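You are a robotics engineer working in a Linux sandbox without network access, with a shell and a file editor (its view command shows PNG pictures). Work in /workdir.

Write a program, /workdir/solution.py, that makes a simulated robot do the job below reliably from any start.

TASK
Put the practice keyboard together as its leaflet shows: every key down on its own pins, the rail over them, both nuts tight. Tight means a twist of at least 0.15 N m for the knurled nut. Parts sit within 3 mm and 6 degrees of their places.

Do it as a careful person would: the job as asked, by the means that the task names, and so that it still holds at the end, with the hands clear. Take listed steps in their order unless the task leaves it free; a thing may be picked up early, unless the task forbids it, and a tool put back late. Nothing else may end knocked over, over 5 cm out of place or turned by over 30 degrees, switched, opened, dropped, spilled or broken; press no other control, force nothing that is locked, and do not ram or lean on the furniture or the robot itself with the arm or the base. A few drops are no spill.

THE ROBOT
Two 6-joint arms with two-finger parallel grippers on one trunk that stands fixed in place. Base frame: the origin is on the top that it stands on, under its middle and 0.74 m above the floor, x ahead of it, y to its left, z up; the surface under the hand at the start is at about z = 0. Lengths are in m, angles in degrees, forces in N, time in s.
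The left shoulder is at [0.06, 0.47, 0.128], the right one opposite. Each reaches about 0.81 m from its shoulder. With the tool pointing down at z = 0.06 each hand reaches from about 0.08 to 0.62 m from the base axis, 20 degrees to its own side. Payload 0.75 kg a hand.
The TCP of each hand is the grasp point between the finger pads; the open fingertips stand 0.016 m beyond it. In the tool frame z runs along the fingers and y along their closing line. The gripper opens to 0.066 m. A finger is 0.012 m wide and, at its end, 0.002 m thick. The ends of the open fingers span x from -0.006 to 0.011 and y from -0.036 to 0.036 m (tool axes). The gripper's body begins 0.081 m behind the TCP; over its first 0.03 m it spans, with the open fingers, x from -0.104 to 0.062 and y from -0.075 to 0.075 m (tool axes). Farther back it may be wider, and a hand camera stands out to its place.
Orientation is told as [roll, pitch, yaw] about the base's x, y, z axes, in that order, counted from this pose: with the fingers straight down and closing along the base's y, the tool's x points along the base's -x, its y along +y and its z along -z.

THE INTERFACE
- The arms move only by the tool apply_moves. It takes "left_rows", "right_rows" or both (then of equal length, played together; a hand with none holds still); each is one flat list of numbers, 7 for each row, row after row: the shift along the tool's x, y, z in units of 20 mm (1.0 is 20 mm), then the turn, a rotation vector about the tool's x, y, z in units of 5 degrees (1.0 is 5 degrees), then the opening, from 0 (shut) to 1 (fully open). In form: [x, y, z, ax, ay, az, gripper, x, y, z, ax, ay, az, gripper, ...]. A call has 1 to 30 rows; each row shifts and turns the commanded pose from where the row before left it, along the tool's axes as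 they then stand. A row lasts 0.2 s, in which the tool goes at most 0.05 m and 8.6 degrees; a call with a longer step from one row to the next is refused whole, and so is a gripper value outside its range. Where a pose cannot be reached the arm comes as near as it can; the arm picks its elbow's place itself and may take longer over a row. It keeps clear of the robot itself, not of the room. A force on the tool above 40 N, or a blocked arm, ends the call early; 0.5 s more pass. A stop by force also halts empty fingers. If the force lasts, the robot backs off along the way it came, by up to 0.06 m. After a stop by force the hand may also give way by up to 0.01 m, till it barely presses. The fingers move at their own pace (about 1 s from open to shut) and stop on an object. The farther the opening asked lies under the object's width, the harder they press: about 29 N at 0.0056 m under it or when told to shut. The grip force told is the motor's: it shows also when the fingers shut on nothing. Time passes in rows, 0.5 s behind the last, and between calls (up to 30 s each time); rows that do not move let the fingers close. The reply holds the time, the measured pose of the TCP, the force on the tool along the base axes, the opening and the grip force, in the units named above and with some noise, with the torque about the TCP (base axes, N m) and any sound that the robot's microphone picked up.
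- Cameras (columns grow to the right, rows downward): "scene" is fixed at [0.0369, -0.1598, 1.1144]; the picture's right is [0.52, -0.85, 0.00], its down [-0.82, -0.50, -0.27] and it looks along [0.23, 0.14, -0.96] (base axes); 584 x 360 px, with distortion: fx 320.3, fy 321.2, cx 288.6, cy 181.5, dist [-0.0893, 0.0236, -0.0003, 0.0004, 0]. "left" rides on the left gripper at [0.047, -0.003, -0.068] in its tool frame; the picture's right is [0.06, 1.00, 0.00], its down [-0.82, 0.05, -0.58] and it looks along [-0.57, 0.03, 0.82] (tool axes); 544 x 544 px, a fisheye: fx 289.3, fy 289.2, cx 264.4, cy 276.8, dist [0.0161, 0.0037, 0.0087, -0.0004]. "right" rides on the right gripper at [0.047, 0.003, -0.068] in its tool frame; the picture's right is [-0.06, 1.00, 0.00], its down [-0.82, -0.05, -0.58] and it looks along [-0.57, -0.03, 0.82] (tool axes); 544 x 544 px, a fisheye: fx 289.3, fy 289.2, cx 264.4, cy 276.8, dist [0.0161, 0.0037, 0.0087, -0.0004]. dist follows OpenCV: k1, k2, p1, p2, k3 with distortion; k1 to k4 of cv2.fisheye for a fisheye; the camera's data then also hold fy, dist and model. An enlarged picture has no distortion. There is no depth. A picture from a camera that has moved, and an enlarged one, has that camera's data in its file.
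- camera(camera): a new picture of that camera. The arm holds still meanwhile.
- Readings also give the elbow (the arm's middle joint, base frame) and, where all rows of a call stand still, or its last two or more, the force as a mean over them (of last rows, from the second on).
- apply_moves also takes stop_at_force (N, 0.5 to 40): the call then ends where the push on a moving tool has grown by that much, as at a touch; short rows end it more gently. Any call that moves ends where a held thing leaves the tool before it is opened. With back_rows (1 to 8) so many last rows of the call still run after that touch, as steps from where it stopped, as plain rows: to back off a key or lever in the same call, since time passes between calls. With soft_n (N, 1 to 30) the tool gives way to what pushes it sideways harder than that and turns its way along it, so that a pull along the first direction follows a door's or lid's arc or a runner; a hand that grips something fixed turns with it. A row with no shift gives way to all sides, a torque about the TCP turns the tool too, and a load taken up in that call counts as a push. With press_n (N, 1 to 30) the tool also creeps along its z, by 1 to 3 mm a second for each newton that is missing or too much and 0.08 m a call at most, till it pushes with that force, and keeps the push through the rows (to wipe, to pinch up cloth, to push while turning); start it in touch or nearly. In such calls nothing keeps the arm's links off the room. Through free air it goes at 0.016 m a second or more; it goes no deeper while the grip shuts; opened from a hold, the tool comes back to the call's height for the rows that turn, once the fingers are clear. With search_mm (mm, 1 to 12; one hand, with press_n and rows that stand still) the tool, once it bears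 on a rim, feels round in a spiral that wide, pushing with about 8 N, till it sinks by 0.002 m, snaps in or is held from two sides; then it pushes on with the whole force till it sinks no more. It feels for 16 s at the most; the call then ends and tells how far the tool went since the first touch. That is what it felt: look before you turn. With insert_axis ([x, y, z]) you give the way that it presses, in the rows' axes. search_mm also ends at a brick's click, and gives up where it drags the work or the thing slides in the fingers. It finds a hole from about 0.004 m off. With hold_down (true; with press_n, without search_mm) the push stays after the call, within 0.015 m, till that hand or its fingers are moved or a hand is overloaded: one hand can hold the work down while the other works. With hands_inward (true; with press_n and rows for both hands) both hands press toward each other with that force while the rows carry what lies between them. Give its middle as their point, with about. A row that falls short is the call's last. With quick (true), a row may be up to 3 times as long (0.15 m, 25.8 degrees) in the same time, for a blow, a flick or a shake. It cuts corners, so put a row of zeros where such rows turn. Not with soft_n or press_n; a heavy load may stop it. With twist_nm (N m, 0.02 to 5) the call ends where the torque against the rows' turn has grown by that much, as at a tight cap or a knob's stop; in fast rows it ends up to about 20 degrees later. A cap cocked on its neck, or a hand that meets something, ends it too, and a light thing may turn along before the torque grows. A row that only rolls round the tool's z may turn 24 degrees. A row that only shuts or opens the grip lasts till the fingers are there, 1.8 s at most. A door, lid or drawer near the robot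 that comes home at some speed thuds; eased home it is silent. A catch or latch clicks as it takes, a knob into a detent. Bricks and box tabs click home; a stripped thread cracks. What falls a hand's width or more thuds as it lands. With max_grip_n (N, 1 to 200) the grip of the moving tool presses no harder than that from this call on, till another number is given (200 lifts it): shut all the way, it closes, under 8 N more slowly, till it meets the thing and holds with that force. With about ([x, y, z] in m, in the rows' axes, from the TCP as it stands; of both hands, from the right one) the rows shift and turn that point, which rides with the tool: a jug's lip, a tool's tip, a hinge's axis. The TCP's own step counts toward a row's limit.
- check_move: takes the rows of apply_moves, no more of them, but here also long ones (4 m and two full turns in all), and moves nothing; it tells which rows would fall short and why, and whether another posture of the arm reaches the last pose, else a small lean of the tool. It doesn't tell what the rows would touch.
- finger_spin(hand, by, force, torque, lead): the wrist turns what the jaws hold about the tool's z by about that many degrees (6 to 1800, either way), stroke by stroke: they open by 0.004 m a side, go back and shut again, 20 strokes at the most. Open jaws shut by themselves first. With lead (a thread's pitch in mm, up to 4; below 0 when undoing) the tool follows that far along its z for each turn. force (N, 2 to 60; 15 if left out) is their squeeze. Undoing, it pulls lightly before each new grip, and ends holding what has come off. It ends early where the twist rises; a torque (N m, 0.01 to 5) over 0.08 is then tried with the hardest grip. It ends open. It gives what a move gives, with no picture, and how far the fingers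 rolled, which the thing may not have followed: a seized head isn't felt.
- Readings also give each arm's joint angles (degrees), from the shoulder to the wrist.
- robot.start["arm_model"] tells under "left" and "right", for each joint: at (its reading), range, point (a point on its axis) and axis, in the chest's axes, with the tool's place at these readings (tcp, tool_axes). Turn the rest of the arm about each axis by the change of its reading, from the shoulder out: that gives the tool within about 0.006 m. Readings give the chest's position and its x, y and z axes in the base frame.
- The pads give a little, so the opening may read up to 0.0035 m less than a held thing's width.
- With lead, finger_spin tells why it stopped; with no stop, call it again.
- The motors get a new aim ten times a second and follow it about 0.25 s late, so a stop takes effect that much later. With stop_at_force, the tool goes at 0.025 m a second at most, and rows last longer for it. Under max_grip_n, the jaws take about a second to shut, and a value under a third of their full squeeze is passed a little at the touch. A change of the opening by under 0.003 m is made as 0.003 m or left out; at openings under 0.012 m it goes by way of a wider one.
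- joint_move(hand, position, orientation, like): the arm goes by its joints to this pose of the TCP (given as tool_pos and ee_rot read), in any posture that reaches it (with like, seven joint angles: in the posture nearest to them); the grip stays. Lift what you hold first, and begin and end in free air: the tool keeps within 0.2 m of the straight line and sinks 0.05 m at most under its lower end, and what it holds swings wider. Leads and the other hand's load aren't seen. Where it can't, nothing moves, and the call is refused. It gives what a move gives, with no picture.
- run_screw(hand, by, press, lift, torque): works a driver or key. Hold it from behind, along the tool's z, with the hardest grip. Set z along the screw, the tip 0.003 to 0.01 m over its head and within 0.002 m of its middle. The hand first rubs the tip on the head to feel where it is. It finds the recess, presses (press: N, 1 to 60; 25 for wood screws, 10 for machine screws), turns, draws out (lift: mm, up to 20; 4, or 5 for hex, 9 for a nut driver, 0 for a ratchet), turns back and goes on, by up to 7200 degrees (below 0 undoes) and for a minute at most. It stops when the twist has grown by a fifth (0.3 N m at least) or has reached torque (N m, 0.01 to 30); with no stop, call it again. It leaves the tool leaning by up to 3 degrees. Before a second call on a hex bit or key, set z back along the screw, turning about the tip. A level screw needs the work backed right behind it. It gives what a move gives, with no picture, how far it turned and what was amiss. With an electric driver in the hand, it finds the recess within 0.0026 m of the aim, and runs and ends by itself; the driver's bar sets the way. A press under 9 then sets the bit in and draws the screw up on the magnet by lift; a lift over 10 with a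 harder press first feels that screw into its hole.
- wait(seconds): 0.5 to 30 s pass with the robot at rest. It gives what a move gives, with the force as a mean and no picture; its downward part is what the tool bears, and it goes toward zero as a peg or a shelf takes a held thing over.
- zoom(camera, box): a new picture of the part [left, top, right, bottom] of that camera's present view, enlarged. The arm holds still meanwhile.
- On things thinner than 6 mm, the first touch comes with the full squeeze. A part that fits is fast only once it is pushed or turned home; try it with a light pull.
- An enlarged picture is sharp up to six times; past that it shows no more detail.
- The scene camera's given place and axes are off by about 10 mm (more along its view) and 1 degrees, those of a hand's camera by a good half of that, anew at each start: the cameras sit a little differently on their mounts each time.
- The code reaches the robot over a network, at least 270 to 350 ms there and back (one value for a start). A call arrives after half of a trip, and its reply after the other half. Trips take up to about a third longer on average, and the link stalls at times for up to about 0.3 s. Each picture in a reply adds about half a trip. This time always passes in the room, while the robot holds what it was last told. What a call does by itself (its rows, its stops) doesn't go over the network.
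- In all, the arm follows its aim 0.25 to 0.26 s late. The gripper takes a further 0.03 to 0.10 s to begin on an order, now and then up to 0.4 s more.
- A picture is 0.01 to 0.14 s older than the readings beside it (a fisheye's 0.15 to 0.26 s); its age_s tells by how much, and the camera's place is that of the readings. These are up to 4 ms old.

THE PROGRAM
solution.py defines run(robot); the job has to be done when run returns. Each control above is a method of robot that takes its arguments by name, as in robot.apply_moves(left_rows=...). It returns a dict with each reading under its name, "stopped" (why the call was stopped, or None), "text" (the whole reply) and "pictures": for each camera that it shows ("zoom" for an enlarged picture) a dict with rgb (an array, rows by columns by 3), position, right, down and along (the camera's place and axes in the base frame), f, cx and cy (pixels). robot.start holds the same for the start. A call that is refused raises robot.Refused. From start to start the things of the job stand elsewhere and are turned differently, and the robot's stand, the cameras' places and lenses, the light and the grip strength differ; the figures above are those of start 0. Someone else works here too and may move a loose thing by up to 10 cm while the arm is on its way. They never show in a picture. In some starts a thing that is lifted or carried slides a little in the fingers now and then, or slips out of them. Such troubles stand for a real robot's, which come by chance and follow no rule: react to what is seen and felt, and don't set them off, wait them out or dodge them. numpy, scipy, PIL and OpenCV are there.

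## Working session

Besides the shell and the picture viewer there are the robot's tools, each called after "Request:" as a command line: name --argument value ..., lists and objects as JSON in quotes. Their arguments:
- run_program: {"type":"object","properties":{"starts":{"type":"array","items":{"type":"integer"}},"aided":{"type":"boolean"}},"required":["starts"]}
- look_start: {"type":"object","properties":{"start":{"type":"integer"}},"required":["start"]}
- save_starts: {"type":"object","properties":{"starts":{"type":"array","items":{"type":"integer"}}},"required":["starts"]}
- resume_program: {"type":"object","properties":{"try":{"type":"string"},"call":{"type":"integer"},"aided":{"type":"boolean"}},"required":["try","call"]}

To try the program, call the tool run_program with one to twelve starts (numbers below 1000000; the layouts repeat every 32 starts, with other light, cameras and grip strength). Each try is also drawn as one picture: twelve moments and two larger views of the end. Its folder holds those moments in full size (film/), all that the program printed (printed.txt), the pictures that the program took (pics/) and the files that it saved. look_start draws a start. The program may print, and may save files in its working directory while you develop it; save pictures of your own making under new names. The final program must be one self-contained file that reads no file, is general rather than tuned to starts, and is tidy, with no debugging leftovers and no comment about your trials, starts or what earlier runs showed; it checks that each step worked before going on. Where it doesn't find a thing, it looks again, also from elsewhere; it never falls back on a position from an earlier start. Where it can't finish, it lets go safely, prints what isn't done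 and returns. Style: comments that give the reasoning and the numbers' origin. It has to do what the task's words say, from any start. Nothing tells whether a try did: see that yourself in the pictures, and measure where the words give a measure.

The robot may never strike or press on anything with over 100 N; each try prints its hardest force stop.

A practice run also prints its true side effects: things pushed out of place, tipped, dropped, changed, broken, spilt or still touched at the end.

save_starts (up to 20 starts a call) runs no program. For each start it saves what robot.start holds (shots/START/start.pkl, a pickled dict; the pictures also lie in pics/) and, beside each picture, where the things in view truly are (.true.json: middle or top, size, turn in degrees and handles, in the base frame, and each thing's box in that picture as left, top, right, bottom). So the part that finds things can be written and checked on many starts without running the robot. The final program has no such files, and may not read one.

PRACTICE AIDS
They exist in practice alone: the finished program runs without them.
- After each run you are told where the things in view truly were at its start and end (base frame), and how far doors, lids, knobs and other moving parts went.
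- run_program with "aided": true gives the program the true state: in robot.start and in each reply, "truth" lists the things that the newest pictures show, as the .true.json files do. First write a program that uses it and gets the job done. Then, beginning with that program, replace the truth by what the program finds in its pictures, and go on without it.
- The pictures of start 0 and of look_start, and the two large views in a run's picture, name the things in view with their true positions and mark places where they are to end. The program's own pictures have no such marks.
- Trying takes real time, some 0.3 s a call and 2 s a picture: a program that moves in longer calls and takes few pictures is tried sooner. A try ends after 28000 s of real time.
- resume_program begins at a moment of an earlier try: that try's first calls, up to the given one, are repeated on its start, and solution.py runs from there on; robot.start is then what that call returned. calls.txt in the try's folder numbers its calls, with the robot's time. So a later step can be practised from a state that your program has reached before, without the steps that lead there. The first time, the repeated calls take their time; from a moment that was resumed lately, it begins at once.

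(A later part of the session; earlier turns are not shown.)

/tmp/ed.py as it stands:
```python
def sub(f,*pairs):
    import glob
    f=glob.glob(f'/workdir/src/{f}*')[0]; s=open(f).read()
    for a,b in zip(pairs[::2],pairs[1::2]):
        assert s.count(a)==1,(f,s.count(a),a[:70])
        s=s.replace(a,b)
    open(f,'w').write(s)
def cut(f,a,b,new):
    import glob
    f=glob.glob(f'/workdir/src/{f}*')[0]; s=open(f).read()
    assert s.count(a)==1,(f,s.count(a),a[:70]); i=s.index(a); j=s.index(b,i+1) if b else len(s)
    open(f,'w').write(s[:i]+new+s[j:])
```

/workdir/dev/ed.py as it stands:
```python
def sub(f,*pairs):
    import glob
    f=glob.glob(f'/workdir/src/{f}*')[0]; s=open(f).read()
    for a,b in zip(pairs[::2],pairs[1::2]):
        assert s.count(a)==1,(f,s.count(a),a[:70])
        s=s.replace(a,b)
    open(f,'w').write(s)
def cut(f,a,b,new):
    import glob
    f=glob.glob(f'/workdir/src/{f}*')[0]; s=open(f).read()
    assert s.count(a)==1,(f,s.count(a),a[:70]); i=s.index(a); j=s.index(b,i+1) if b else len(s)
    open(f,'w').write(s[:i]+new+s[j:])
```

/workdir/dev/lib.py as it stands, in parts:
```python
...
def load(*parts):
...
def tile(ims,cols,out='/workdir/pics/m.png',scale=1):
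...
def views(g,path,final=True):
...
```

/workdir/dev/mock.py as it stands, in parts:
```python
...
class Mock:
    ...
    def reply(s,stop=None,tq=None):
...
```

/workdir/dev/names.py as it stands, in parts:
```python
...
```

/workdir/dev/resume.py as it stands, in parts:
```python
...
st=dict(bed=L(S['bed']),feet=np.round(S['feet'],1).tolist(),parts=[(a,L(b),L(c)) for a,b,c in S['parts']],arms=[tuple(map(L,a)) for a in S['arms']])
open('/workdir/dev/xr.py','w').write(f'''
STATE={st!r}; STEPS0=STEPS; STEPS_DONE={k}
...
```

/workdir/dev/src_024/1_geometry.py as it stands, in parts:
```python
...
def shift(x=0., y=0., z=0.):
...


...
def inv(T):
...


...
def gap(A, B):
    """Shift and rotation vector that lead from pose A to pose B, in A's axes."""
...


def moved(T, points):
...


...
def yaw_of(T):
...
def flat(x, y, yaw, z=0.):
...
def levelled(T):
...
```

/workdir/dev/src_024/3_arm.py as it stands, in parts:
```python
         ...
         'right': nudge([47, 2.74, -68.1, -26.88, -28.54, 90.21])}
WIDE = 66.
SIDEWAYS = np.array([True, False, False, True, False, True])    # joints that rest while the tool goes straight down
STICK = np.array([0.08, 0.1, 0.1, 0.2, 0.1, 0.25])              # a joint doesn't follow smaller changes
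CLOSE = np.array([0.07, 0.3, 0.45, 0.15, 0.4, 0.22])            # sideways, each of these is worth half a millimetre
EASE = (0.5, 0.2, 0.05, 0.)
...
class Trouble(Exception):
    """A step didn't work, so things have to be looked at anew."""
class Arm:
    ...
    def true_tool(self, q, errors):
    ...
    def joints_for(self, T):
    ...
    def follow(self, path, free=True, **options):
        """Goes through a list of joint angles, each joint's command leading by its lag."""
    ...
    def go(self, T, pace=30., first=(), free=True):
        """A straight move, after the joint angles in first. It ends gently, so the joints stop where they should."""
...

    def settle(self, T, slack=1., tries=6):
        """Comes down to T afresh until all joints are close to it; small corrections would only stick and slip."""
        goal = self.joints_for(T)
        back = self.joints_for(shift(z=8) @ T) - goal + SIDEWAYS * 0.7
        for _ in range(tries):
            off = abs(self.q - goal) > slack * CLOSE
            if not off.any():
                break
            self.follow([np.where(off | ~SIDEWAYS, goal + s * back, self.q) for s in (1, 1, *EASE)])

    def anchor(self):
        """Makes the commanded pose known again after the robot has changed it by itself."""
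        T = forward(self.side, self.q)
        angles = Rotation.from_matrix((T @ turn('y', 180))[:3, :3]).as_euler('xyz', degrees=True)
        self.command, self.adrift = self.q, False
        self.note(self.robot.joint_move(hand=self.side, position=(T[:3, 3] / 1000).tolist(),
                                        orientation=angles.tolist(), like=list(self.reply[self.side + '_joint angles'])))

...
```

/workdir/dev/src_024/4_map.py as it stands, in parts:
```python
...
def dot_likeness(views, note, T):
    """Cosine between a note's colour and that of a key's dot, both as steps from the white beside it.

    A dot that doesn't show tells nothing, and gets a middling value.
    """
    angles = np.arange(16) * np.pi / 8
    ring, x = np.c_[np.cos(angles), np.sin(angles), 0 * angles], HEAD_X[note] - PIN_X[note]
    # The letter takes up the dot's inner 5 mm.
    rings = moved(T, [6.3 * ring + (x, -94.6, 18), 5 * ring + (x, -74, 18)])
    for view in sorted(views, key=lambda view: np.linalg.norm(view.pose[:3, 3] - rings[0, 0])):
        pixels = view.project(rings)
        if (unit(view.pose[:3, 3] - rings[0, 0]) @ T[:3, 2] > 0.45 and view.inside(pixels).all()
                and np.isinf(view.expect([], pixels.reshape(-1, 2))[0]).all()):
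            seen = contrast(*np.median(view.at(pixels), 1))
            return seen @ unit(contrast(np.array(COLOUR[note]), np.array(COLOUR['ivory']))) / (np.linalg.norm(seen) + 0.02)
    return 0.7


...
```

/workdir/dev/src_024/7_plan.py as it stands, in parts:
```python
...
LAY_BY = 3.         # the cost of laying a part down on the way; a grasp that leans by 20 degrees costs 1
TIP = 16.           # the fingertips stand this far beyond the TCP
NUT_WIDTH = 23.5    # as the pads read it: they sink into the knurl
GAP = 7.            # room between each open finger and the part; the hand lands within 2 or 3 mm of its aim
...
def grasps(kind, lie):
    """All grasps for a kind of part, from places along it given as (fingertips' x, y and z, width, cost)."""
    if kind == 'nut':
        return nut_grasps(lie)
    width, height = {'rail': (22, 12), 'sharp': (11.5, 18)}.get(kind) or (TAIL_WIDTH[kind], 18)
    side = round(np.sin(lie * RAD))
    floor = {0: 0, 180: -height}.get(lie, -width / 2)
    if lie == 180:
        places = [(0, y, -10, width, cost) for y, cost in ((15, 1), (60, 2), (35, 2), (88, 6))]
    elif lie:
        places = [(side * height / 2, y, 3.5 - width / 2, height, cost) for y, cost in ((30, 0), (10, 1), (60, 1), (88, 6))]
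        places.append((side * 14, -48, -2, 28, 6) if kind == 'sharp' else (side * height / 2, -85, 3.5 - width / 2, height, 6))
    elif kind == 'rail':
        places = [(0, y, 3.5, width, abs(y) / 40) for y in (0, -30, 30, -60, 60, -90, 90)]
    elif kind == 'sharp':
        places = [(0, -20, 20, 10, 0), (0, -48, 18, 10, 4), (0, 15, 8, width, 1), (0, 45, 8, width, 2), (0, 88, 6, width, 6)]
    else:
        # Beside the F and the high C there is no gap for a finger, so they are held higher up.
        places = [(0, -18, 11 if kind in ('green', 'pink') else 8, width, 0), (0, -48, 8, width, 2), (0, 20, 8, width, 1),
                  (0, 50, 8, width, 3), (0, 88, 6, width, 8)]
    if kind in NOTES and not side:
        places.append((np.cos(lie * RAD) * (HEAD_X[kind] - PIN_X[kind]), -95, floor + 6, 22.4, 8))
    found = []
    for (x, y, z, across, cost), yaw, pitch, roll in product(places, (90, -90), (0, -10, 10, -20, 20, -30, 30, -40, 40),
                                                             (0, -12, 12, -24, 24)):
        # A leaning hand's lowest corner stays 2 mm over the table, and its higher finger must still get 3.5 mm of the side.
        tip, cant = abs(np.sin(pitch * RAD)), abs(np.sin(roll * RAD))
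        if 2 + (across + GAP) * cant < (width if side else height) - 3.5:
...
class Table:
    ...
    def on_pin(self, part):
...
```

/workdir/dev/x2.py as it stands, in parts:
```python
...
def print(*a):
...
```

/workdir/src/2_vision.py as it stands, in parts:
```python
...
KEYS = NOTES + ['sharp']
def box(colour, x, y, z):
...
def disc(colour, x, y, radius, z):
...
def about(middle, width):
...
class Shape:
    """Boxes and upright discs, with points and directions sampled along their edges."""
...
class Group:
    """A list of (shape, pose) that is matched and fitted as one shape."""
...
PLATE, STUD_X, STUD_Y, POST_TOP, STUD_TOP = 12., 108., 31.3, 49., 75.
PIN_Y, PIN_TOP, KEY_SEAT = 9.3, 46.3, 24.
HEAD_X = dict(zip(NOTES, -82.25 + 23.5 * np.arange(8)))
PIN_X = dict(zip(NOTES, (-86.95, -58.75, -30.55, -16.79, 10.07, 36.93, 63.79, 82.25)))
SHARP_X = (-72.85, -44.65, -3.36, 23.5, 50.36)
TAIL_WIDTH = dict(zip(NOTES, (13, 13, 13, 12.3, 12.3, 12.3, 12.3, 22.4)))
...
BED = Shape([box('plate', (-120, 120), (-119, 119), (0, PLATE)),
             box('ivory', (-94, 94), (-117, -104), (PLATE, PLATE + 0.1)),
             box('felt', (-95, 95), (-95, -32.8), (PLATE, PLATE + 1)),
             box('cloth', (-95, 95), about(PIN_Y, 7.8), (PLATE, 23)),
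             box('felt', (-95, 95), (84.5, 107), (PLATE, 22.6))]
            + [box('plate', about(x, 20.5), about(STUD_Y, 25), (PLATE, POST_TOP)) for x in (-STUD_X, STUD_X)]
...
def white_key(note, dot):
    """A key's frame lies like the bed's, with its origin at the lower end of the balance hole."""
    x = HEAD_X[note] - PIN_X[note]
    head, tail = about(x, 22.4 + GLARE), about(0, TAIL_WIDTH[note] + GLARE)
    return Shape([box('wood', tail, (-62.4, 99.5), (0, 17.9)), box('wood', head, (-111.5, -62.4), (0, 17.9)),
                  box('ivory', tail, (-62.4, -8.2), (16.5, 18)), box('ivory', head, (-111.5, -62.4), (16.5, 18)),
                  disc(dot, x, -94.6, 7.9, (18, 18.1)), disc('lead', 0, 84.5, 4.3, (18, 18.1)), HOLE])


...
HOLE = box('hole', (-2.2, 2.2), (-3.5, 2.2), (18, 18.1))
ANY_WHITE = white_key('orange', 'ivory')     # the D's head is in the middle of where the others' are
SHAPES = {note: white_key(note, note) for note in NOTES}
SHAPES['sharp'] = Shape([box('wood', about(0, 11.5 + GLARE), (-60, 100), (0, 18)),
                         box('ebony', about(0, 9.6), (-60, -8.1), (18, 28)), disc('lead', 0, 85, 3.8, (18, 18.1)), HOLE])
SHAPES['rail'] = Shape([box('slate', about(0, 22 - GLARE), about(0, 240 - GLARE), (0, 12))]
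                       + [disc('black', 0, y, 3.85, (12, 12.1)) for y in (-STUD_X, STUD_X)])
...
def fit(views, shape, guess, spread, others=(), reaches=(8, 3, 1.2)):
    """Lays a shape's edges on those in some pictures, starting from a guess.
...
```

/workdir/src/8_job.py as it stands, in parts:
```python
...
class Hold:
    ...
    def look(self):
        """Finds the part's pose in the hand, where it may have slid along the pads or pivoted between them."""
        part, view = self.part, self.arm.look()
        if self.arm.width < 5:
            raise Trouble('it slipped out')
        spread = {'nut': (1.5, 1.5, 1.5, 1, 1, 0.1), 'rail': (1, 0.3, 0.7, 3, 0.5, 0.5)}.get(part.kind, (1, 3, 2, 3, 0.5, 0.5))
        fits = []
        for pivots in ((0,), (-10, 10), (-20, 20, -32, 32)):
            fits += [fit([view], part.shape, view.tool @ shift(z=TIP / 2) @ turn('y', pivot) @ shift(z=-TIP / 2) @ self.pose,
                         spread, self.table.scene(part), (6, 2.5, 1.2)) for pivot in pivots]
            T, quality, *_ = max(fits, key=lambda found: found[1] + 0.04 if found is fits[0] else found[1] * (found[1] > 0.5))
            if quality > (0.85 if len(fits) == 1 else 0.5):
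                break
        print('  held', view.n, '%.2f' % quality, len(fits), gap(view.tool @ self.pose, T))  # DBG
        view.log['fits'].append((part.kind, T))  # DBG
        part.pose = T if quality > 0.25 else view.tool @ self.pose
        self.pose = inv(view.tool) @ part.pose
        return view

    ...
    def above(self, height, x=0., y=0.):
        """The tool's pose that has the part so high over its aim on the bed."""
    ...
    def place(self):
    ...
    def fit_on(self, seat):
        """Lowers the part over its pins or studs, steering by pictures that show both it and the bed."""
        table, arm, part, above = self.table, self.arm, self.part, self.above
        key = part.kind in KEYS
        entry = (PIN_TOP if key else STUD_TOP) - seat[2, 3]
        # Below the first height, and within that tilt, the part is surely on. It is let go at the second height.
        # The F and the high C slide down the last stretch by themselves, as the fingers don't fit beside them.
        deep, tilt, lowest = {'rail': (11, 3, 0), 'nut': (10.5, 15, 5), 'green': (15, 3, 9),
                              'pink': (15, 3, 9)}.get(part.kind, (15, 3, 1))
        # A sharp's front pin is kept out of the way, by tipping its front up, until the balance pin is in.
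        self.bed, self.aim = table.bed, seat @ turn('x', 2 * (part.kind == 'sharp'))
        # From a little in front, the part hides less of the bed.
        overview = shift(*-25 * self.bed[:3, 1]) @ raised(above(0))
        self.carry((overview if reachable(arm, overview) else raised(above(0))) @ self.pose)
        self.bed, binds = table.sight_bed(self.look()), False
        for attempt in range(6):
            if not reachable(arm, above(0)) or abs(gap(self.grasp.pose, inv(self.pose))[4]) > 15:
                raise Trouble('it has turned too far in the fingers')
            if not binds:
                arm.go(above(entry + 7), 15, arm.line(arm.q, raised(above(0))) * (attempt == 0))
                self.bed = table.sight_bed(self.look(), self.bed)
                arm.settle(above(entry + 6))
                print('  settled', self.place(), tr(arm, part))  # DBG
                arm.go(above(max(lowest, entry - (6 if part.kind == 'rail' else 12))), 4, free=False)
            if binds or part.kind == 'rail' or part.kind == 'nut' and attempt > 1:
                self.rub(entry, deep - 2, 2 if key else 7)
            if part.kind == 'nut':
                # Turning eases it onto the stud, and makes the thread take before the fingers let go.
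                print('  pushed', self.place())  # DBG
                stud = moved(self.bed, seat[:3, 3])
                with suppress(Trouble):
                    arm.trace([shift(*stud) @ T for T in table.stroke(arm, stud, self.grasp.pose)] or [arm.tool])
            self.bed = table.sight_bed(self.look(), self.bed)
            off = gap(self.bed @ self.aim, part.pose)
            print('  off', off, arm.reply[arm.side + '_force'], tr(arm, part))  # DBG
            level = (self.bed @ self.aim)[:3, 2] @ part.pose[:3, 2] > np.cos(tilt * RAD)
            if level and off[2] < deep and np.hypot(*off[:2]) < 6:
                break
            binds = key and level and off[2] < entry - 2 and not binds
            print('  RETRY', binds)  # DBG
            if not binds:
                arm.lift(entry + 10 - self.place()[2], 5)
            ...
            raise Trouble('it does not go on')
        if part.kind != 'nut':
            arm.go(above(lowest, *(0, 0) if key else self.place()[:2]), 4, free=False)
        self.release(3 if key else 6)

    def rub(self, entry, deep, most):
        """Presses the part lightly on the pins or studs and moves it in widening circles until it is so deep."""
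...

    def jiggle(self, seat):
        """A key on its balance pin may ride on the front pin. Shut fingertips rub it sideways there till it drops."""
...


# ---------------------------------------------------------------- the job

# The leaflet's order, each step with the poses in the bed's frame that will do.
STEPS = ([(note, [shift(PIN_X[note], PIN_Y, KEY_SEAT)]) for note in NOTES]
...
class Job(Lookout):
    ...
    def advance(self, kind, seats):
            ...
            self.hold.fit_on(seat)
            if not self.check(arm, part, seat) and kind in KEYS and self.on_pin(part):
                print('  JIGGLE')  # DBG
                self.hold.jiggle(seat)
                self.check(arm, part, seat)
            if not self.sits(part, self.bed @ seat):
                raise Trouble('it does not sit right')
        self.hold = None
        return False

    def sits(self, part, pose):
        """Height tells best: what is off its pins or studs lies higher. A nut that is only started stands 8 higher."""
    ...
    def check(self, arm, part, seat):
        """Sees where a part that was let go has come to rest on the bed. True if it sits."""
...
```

```bash
cd /workdir; cat > /tmp/e.py <<'E'
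import sys; sys.path.insert(0,'/workdir/dev')
from ed import *
cut(2,"    return Shape([box('wood', tail,","ANY_WHITE =","""    return Shape([box('wood', tail, (-62.5, 99.6), (0, WOOD)), box('wood', head, (-111.9, -62.5), (0, WOOD)),
                  box('ivory', tail, (-62.5, -8.3), (WOOD, IVORY)), box('ivory', head, (-111.9, -62.5), (WOOD, IVORY)),
                  disc(dot, x, DOT_Y, 7.9, (IVORY, IVORY + 0.1)), disc('lead', 0, 84.7, 4.3, (WOOD, WOOD + 0.1)), HOLE])


GLARE = 0.3     # pale things look this much wider than they are, and dark ones narrower
WOOD, IVORY, EBONY, DOT_Y = 15.5, 16.9, 27.4, -94.9
HOLE = box('hole', (-2.2, 2.2), (-3.5, 2.2), (WOOD, WOOD + 0.1))
""")
cut(2,"SHAPES['sharp'] =","SHAPES['rail'] =","""SHAPES['sharp'] = Shape([box('wood', about(0, 11.5 + GLARE), (-60, 99.6), (0, WOOD)),
                         box('ebony', about(0, 9.6), (-60.6, -9.3), (WOOD, EBONY)),
                         disc('lead', 0, 84.7, 3.8, (WOOD, WOOD + 0.1)), HOLE])
""")
sub(4,"(x, -94.6, 18), 5 * ring + (x, -74, 18)","(x, DOT_Y, IVORY), 5 * ring + (x, DOT_Y + 20, IVORY)")
sub(7,"""{'rail': (22, 12), 'sharp': (11.5, 18)}.get(kind) or (TAIL_WIDTH[kind], 18)""","""{'rail': (22, 12), 'sharp': (11.5, 16)}.get(kind) or (TAIL_WIDTH[kind], 16)""",
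"places = [(0, y, -10, width, cost)","places = [(0, y, 1 - 0.6 * height, width, cost)",
"(side * height / 2, -85, 3.5 - width / 2, height, 6))","(side * height / 2, -85, 3.5 - width / 2, IVORY, 6))",
"[(0, -20, 20, 10, 0), (0, -48, 18, 10, 4), (0, 15, 8, width, 1), (0, 45, 8, width, 2), (0, 88, 6, width, 6)]","[(0, -20, 19, 10, 0), (0, -48, 18, 10, 4), (0, 15, 7, width, 1), (0, 45, 7, width, 2), (0, 88, 6, width, 6)]",
"""[(0, -18, 11 if kind in ('green', 'pink') else 8, width, 0), (0, -48, 8, width, 2), (0, 20, 8, width, 1),
                  (0, 50, 8, width, 3),""","""[(0, -18, 10 if kind in ('green', 'pink') else 7, width, 0), (0, -48, 7, width, 2), (0, 20, 7, width, 1),
                  (0, 50, 7, width, 3),""")
cut(3,"    def settle(self","    def anchor(",'''    def settle(self, T, slack=1.):
        """Comes down to T afresh until all joints are close to it; small corrections would only stick and slip."""
        goal = self.joints_for(T)
        back = self.joints_for(shift(z=8) @ T) - goal + SIDEWAYS * 0.7
        for attempt in range(10):
            off = abs(self.q - goal) > slack * CLOSE
            # The longer it takes, the more it will do that the joints' errors just cancel at the fingertips.
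            miss = moved(self.tool, [0, 0, TIP]) - moved(T, [0, 0, TIP])
            if not off.any() or np.hypot(*miss[:2]) < 0.2 * slack * attempt and abs(miss[2]) < 2.5:
                break
            self.follow([np.where(off | ~SIDEWAYS, goal + s * back, self.q) for s in (1, 1, *EASE)])

''')
sub(3,"WIDE = 66.\n","WIDE = 66.\nTIP = 16.       # the fingertips stand this far beyond the TCP\n")
sub(7,"TIP = 16.           # the fingertips stand this far beyond the TCP\n","")
sub(8,"{'nut': (1.5, 1.5, 1.5, 1, 1, 0.1),","{'nut': (1.5, 1.5, 1.5, 0.2, 0.2, 0.1),",
"abs(gap(self.grasp.pose, inv(self.pose))[4]) > 15:","abs(gap(self.grasp.pose, inv(self.pose))[4]) > (5 if nut else 15):",
"        key = part.kind in KEYS\n","        key, nut = part.kind in KEYS, part.kind == 'nut'\n",
"""                arm.go(above(max(lowest, entry - (6 if part.kind == 'rail' else 12))), 4, free=False)
            if binds or part.kind == 'rail' or part.kind == 'nut' and attempt > 1:
                self.rub(entry, deep - 2, 2 if key else 7)
            if part.kind == 'nut':
                # Turning eases it onto the stud, and makes the thread take before the fingers let go.
                print('  pushed', self.place())  # DBG
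""","""                if not nut:
                    arm.go(above(max(lowest, entry - (12 if key else 6))), 4, free=False)
            if binds or part.kind == 'rail':
                self.rub(entry, deep - 2, 2 if key else 7)
            if nut and self.peck(entry, 0.3 + 0.08 * attempt):
                # A first turn makes the thread take before the fingers let go.
""","        if part.kind != 'nut':\n            arm.go(above(lowest","        if not nut:\n            arm.go(above(lowest")
cut(8,"    def jiggle(self, seat):","\n\n# ---------------------------------------------------------------- the job",'''    def peck(self, entry, spacing):
        """Dabs a nut on the stud at points along a spiral. True once it has sunk in.

        Its hole takes the stud only within 0.5 mm, which is finer than the arm can aim, and rubbing would drag the bed.
        The shoulder, being about level with the stud, does the up and down alone, so the other joints don't slip.
        """
        arm, shoulder = self.arm, np.eye(6)[1]
        rise = shoulder / (arm.true_tool(arm.q + shoulder, arm.errors) - arm.tool)[2, 3]
        for n in range(16):
            # Steps of the golden angle spread the points evenly.
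            aim, (*place, height) = spacing * np.sqrt(n) * np.array([np.cos(2.4 * n), np.sin(2.4 * n)]), self.place()
            touch = arm.q + arm.joints_for(self.above(entry, *aim)) - arm.joints_for(self.above(entry, *place))
            # Asked to go 6 mm deeper than it can, the arm presses with some 12 N.
            arm.follow([touch + (entry - height + h) * rise for h in (4, 4, 1, -2, -4, -6)], free=False)
            print('   peck', n, aim, self.place(), arm.reply[arm.side + '_force'][2])  # DBG
            if self.place()[2] < entry - 2.5:
                arm.follow([arm.q + (entry - self.place()[2] + h) * rise for h in (-7, -9, -11)], free=False)
                print('  pushed', n, self.place(), round(yaw_of(inv(self.bed) @ arm.tool)), arm.side)  # DBG
                if self.place()[2] < entry - 4.5:
                    return True
        return False

    def prod(self, seat, beyond):
        """A key on its balance pin may ride on its front pin. Shut fingertips push its front a little beyond its place."""
        arm, kind, seat = self.arm, self.part.kind, self.table.bed @ seat
        x, y, top, half = (0, -48, EBONY, 5) if kind == 'sharp' else (HEAD_X[kind] - PIN_X[kind], -90, IVORY, 11.2)
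        side = np.sign(moved(inv(seat) @ self.part.pose, [0, y, 0])[0])

        def beside(room, height=0):
            # Where they meet the key's edge, the shut fingers are 9 mm thick.
            tips = np.array([x + side * (half + 4.5 + room), y, top - 1 + height])
            return seat @ shift(*tips - moved(self.grasp.pose, [0, 0, TIP])) @ self.grasp.pose

        arm.opening = 0
        arm.go(beside(7, 25))
        arm.settle(beside(7, 20), 2)
        arm.go(beside(7), 7)
        arm.go(beside(-beyond), 1.5, free=False)
        print('  PROD', side, (inv(seat) @ arm.tool - inv(seat) @ beside(0))[:3, 3], arm.reply[arm.side + '_force'])  # DBG
        arm.go(beside(5, 25), 7)
        arm.opening = self.grasp.opening
        arm.go(seat @ shift(z=50) @ self.grasp.pose)
''')
sub(8,"""            if not self.check(arm, part, seat) and kind in KEYS and self.on_pin(part):
                print('  JIGGLE')  # DBG
                self.hold.jiggle(seat)
                self.check(arm, part, seat)
            if not self.sits(part, self.bed @ seat):
                raise Trouble('it does not sit right')
""","""            pushes = [0.5, 2, 3.5]
            while not self.check(arm, part, seat):
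                if not (pushes and self.on_pin(part)):
                    raise Trouble('it does not sit right')
                self.hold.prod(seat, pushes.pop(0))
""")
E
python3 /tmp/e.py; python3 dev/names.py; cat > dev/n7.py <<'E'
# re-run the check fits offline with the new model
import sys; sys.path.insert(0,'dev')
from lib import *
import re
load(1,2,3,4,5,6,7)
np.set_printoptions(precision=2,suppress=True,linewidth=200)
D={}
for run in ['023_start107','024_start139','024_start158','024_start144','023_start103','024_start130']:
    A,V=views(globals(),'runs/'+run,final=False); S=pickle.load(open('runs/'+run+'/states.pkl','rb'))
    for n,rest in re.findall(r'  SEATED (\d+) (.*)',open('runs/'+run+'/log.txt').read()):
        v=V[int(n)]; F=dict(v.log['fits']); B=F.pop('bed'); (k,T),=F.items(); st=[s for s in S if s['n']<=v.n][-1]
        seated=[(SHAPES[a],c) for a,b,c in st['parts'] if c is not None]
        if k=='nut': continue
        seats={'sharp':[shift(x,PIN_Y,KEY_SEAT) for x in SHARP_X],'rail':[flat(0,STUD_Y,y,POST_TOP) for y in(90,-90)]}.get(k) or [shift(PIN_X[k],PIN_Y,KEY_SEAT)]
        seat=min(seats,key=lambda s:np.linalg.norm(gap(B@s,T))); B=levelled(B)
        B,qb,*_=fit([v],Group([(BED,np.eye(4))]+seated),B,(2.5,2.5,1.5,.3,.3,.6),[(SHAPES[k],B@seat)],(4,2,1.2))
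        T,q,*_=fit([v],SHAPES[k],B@seat,(1.5,1,2,2,1,1),[(BED,B)]+[(s,B@U) for s,U in seated],(4,2,1.2))
        D.setdefault(k,[]).append([qb,q,*gap(B@seat,T),*gap(levelled(B),B)[2:4]])
        if q<0.45 or abs(gap(B@seat,T)[2:4]).max()>1.6: print(run,n,k,np.array(D[k][-1]),rest[-35:])
    del V
for k,v in D.items(): print('%-7s'%k,len(v),np.median(v,0),np.std(v,0)[2:6])
E
export OMP_NUM_THREADS=1; timeout 500 python3 dev/n7.py
```

```text
unused ['STEPS0'] []
023_start107 144 sharp [ 0.58  0.51  1.1  -1.    1.76 -0.48  0.72  0.35  0.09 -0.2 ] ] ([0.353, -0.207, 0.038], 0, -3.0)
023_start107 160 rail [ 0.63  0.89  0.51  0.3  -1.87  0.5   0.12 -0.03  0.54 -0.19]  ([0.301, -0.202, 0.055], 0, 177.0)
024_start139 138 sharp [ 0.57  0.35  0.02 -0.1   1.51 -0.47  0.77  0.25  0.77 -0.43] ] ([0.352, -0.206, 0.038], 0, -3.0)
024_start139 154 rail [ 0.56  0.95 -0.49  0.09 -2.11  0.52 -0.02 -0.07  0.46 -0.25] ] ([0.301, -0.203, 0.055], 0, -3.0)
024_start144 123 sharp [ 0.57  0.67 -0.85 -0.01  1.78 -0.25 -0.22 -0.97  0.22 -0.6 ]  ([0.397, -0.246, 0.038], 0, -90.0)
024_start144 134 sharp [ 0.56  0.4  -1.53 -1.3   3.13 -1.01 -0.48 -0.58  0.16 -0.18]  ([0.397, -0.273, 0.038], 0, -89.0)
024_start130 95 pink [ 0.62  0.9   0.51  0.39  2.52 -1.62  0.08  1.27  0.16 -0.16]  ([0.322, -0.286, 0.036], 2, -87.0)
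024_start130 96 pink [ 0.62  0.94  0.14  0.7   2.5  -1.6   0.01  1.21  0.11 -0.17]  ([0.323, -0.286, 0.036], 2, -87.0)
red     6 [ 0.49  0.95  0.15 -0.06 -0.62 -0.11 -0.18 -0.2   0.23  0.01] [1.53 0.67 0.11 0.17]
orange  6 [ 0.56  0.95  0.01  0.25 -0.5   0.1  -0.01 -0.07  0.46 -0.13] [0.22 0.59 0.2  0.18]
yellow  6 [ 0.53  0.91  0.22  0.13 -0.69 -0.06 -0.01 -0.08  0.4  -0.01] [0.42 0.68 0.31 0.12]
green   6 [ 0.62  0.89  0.12  0.17 -0.6   0.18  0.05  0.16  0.2  -0.08] [0.33 0.53 0.37 0.22]
teal    6 [ 0.57  0.97  0.08  0.06 -0.58  0.12 -0.02 -0.08  0.41 -0.07] [0.27 0.59 0.13 0.1 ]
blue    6 [ 0.54  0.98  0.06  0.48 -0.42  0.07 -0.02  0.09  0.18  0.02] [0.09 0.54 0.16 0.06]
purple  6 [ 0.6   0.98  0.06 -0.24 -0.31  0.11 -0.06  0.03  0.37 -0.09] [0.42 0.49 0.28 0.14]
pink    7 [ 0.61  0.91  0.51  0.14  0.33  0.3   0.01  0.04 -0.01 -0.17] [0.45 0.45 1.32 0.93]
sharp   24 [ 0.63  0.59 -0.28 -0.19  0.62 -0.35 -0.03  0.13  0.28 -0.37] [0.6  0.49 0.86 0.29]
rail    3 [ 0.56  0.89 -0.49  0.09 -1.87  0.5  -0.02 -0.03  0.46 -0.25] [1.08 0.23 0.68 0.18]
```

```bash
cd /workdir; cat > /tmp/v.py <<'E'
import sys; sys.path.insert(0,'dev')
from lib import *
load(1,2,3,4,5,6,7)
ims=[]
for run,n in (('024_start144',134),('024_start139',138),('024_start144',116),('023_start107',144)):
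    A,V=views(globals(),'runs/'+run,final=False); v=V[n]; B=levelled(dict(v.log['fits'])['bed']); T=[T for k,T in v.log['fits'] if k!='bed'][0]; del V
    x=min(SHARP_X,key=lambda x:abs(gap(B,T)[0]-x)); S=B@shift(x,PIN_Y,KEY_SEAT); sc=3; x0,y0=205,80
    im=cv2.resize(v.rgb[y0:y0+280,x0:x0+130],None,fx=sc,fy=sc,interpolation=cv2.INTER_CUBIC).clip(0,255).astype(np.uint8); ims.append(im)
tile(ims,4)
E
python3 /tmp/v.py
```

```text
(no output)
```

View /workdir/pics/m.png

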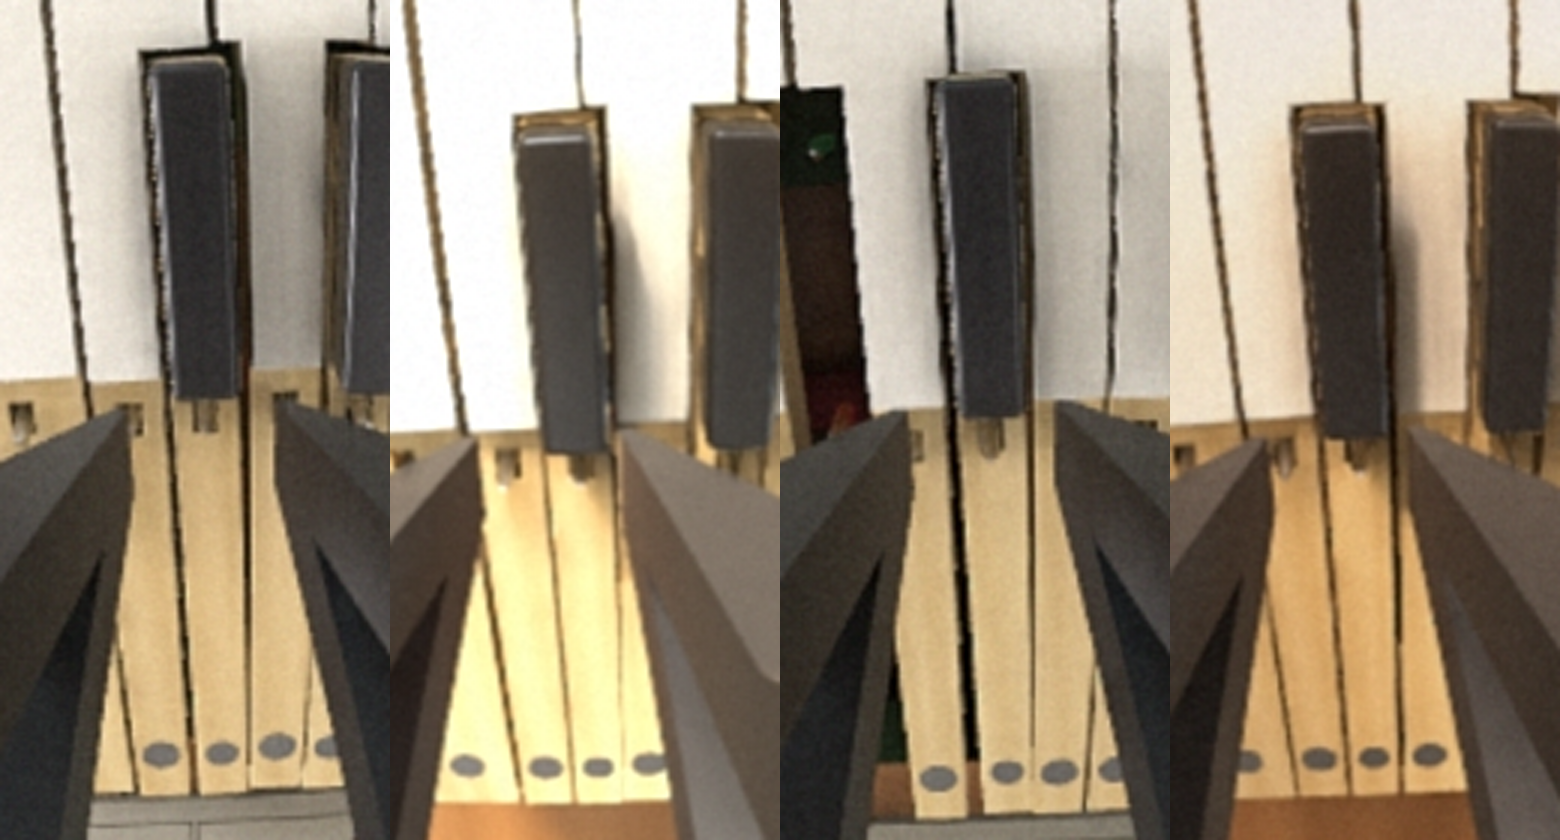

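```bash
cd /workdir; ls; wc -l src/*; cat dev/mk.sh; cat dev/x2.py; ls runs 2>/dev/null | tail -30
```

```text
dev
pics
runs
shots
solution.py
src
start0
  113 src/1_geometry.py
  299 src/2_vision.py
  153 src/3_arm.py
  184 src/4_map.py
   29 src/5_cal.py
   95 src/6_room.py
  227 src/7_plan.py
  697 src/8_job.py
 1797 total
#!/bin/bash
# usage: dev/mk.sh part-files... < extra
cd /workdir
( for f in "$@"; do cat src/$f*.py; done; cat ) > solution.py


import pickle,builtins,traceback,time
np.set_printoptions(precision=2,suppress=True,linewidth=200)
LOG=[]; TRUTH=[]; TAG=['']
def _look(self):
    r=self.robot.camera(camera=self.side); p=r['pictures'][self.side]; v=self.view(p)
    LOG.append(dict(tag=TAG[0],side=self.side,q=v.q,pic={k:x for k,x in p.items() if k!='rgb'},width=self.width,errors=self.errors.copy(),fits=[],truth=r.get('truth'),t=self.reply.get('t'),jpg=cv2.imencode('.jpg',np.ascontiguousarray(p['rgb'])[...,::-1],[cv2.IMWRITE_JPEG_QUALITY,95,cv2.IMWRITE_JPEG_SAMPLING_FACTOR,cv2.IMWRITE_JPEG_SAMPLING_FACTOR_444])[1]))
    v.n=len(LOG)-1; v.log=LOG[-1]; TRUTH.append(r.get('truth') or []); return v
Arm.look=_look
def print(*a):
    with open('log.txt','a') as f: builtins.print(*a,file=f)
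    if isinstance(a[0],str) and (': ' in a[0] or a[0].startswith('The key')): builtins.print(a[0][:110],*a[1:],'@',len(LOG))
def gs(g):
    R=Rotation.from_matrix((turn('y',g.lie)@g.pose@turn('y',180))[:3,:3]).as_euler('ZYX',degrees=True); return '%d/%d/%d/%d'%(g.y,*R.round())
def named(truth,part): return [k for k in truth or [] if k['name'].split()[0]==part.kind or part.kind in('rail','nut') and part.kind in k['name']]
def tr(arm,part):
    K=named(arm.reply.get('truth'),part) or named(TRUTH[-1] if TRUTH else [],part)
    if not K: return ''
    k=min(K,key=lambda k:np.linalg.norm(1000*np.array(k['centre'])-arm.tool[:3,3])); return (k['centre'],k['tilt'],k['yaw'])
def err(part):
    c=moved(part.pose,part.shape.bounds.mean(0)); K=[k for t in TRUTH[-20:] for k in named(t,part)] or [k for t in TRUTH for k in named(t,part)]
    return 'err %.0f'%min((np.linalg.norm(1000*np.array(k['centre'])-c) for k in K),default=-1)
_install=Job.install
def install(self,kind,seats):
    TAG[0]=kind; self.save(); return _install(self,kind,seats)
Job.install=install
def save(self):
    STATES.append(dict(n=len(LOG),t=max(a.reply['t'] for a in self.arms),bed=self.bed,feet=self.feet,parts=[(p.kind,p.pose,p.seat) for p in self.parts],arms=[(a.errors,a.lag.copy(),a.picture_shift) for a in self.arms]))
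Job.save=save; STATES=[]
_recover=Job.recover
def recover(self): self.save(); return _recover(self)
Job.recover=recover
CALLS=[]
_play=Arm.play
def play(self,commands,**o):
    c0=self.command.copy(); ok=False
    try: _play(self,commands,**o); ok=True
    finally:
        r=self.reply; CALLS.append((self.side,len(LOG),r['t'],np.array([c0,*commands],np.float32),self.q.copy(),self.lag.copy(),r[self.side+'_force'],r[self.side+'_ft_torque'],self.width,self.opening))
        if not ok and 'torque grew' not in r['text']: print('    TEXT',r['text'][:400].replace('\n',' | '),self.q-commands[-1])
Arm.play=play
_run=run
def run(robot):
    try: _run(robot)
    except SystemError: pass
    except Exception: builtins.print(traceback.format_exc()[-260:])
    finally: pickle.dump(LOG[:150],open('log.pkl','wb')); pickle.dump(LOG[150:],open('log2.pkl','wb')); pickle.dump(CALLS,open('calls.pkl','wb')); pickle.dump(STATES,open('states.pkl','wb')); builtins.print('cpu %.0f'%time.process_time())
021_start93
021_start94
022_start96
023_start100
023_start101
023_start102
023_start103
023_start104
023_start105
023_start107
023_start108
023_start124
023_start97
023_start98
023_start99
024_start130
024_start133
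024_start135
024_start139
024_start143
024_start144
024_start145
024_start146
024_start151
024_start156
024_start157
024_start158
025_start131
025_start140
026_start158
```

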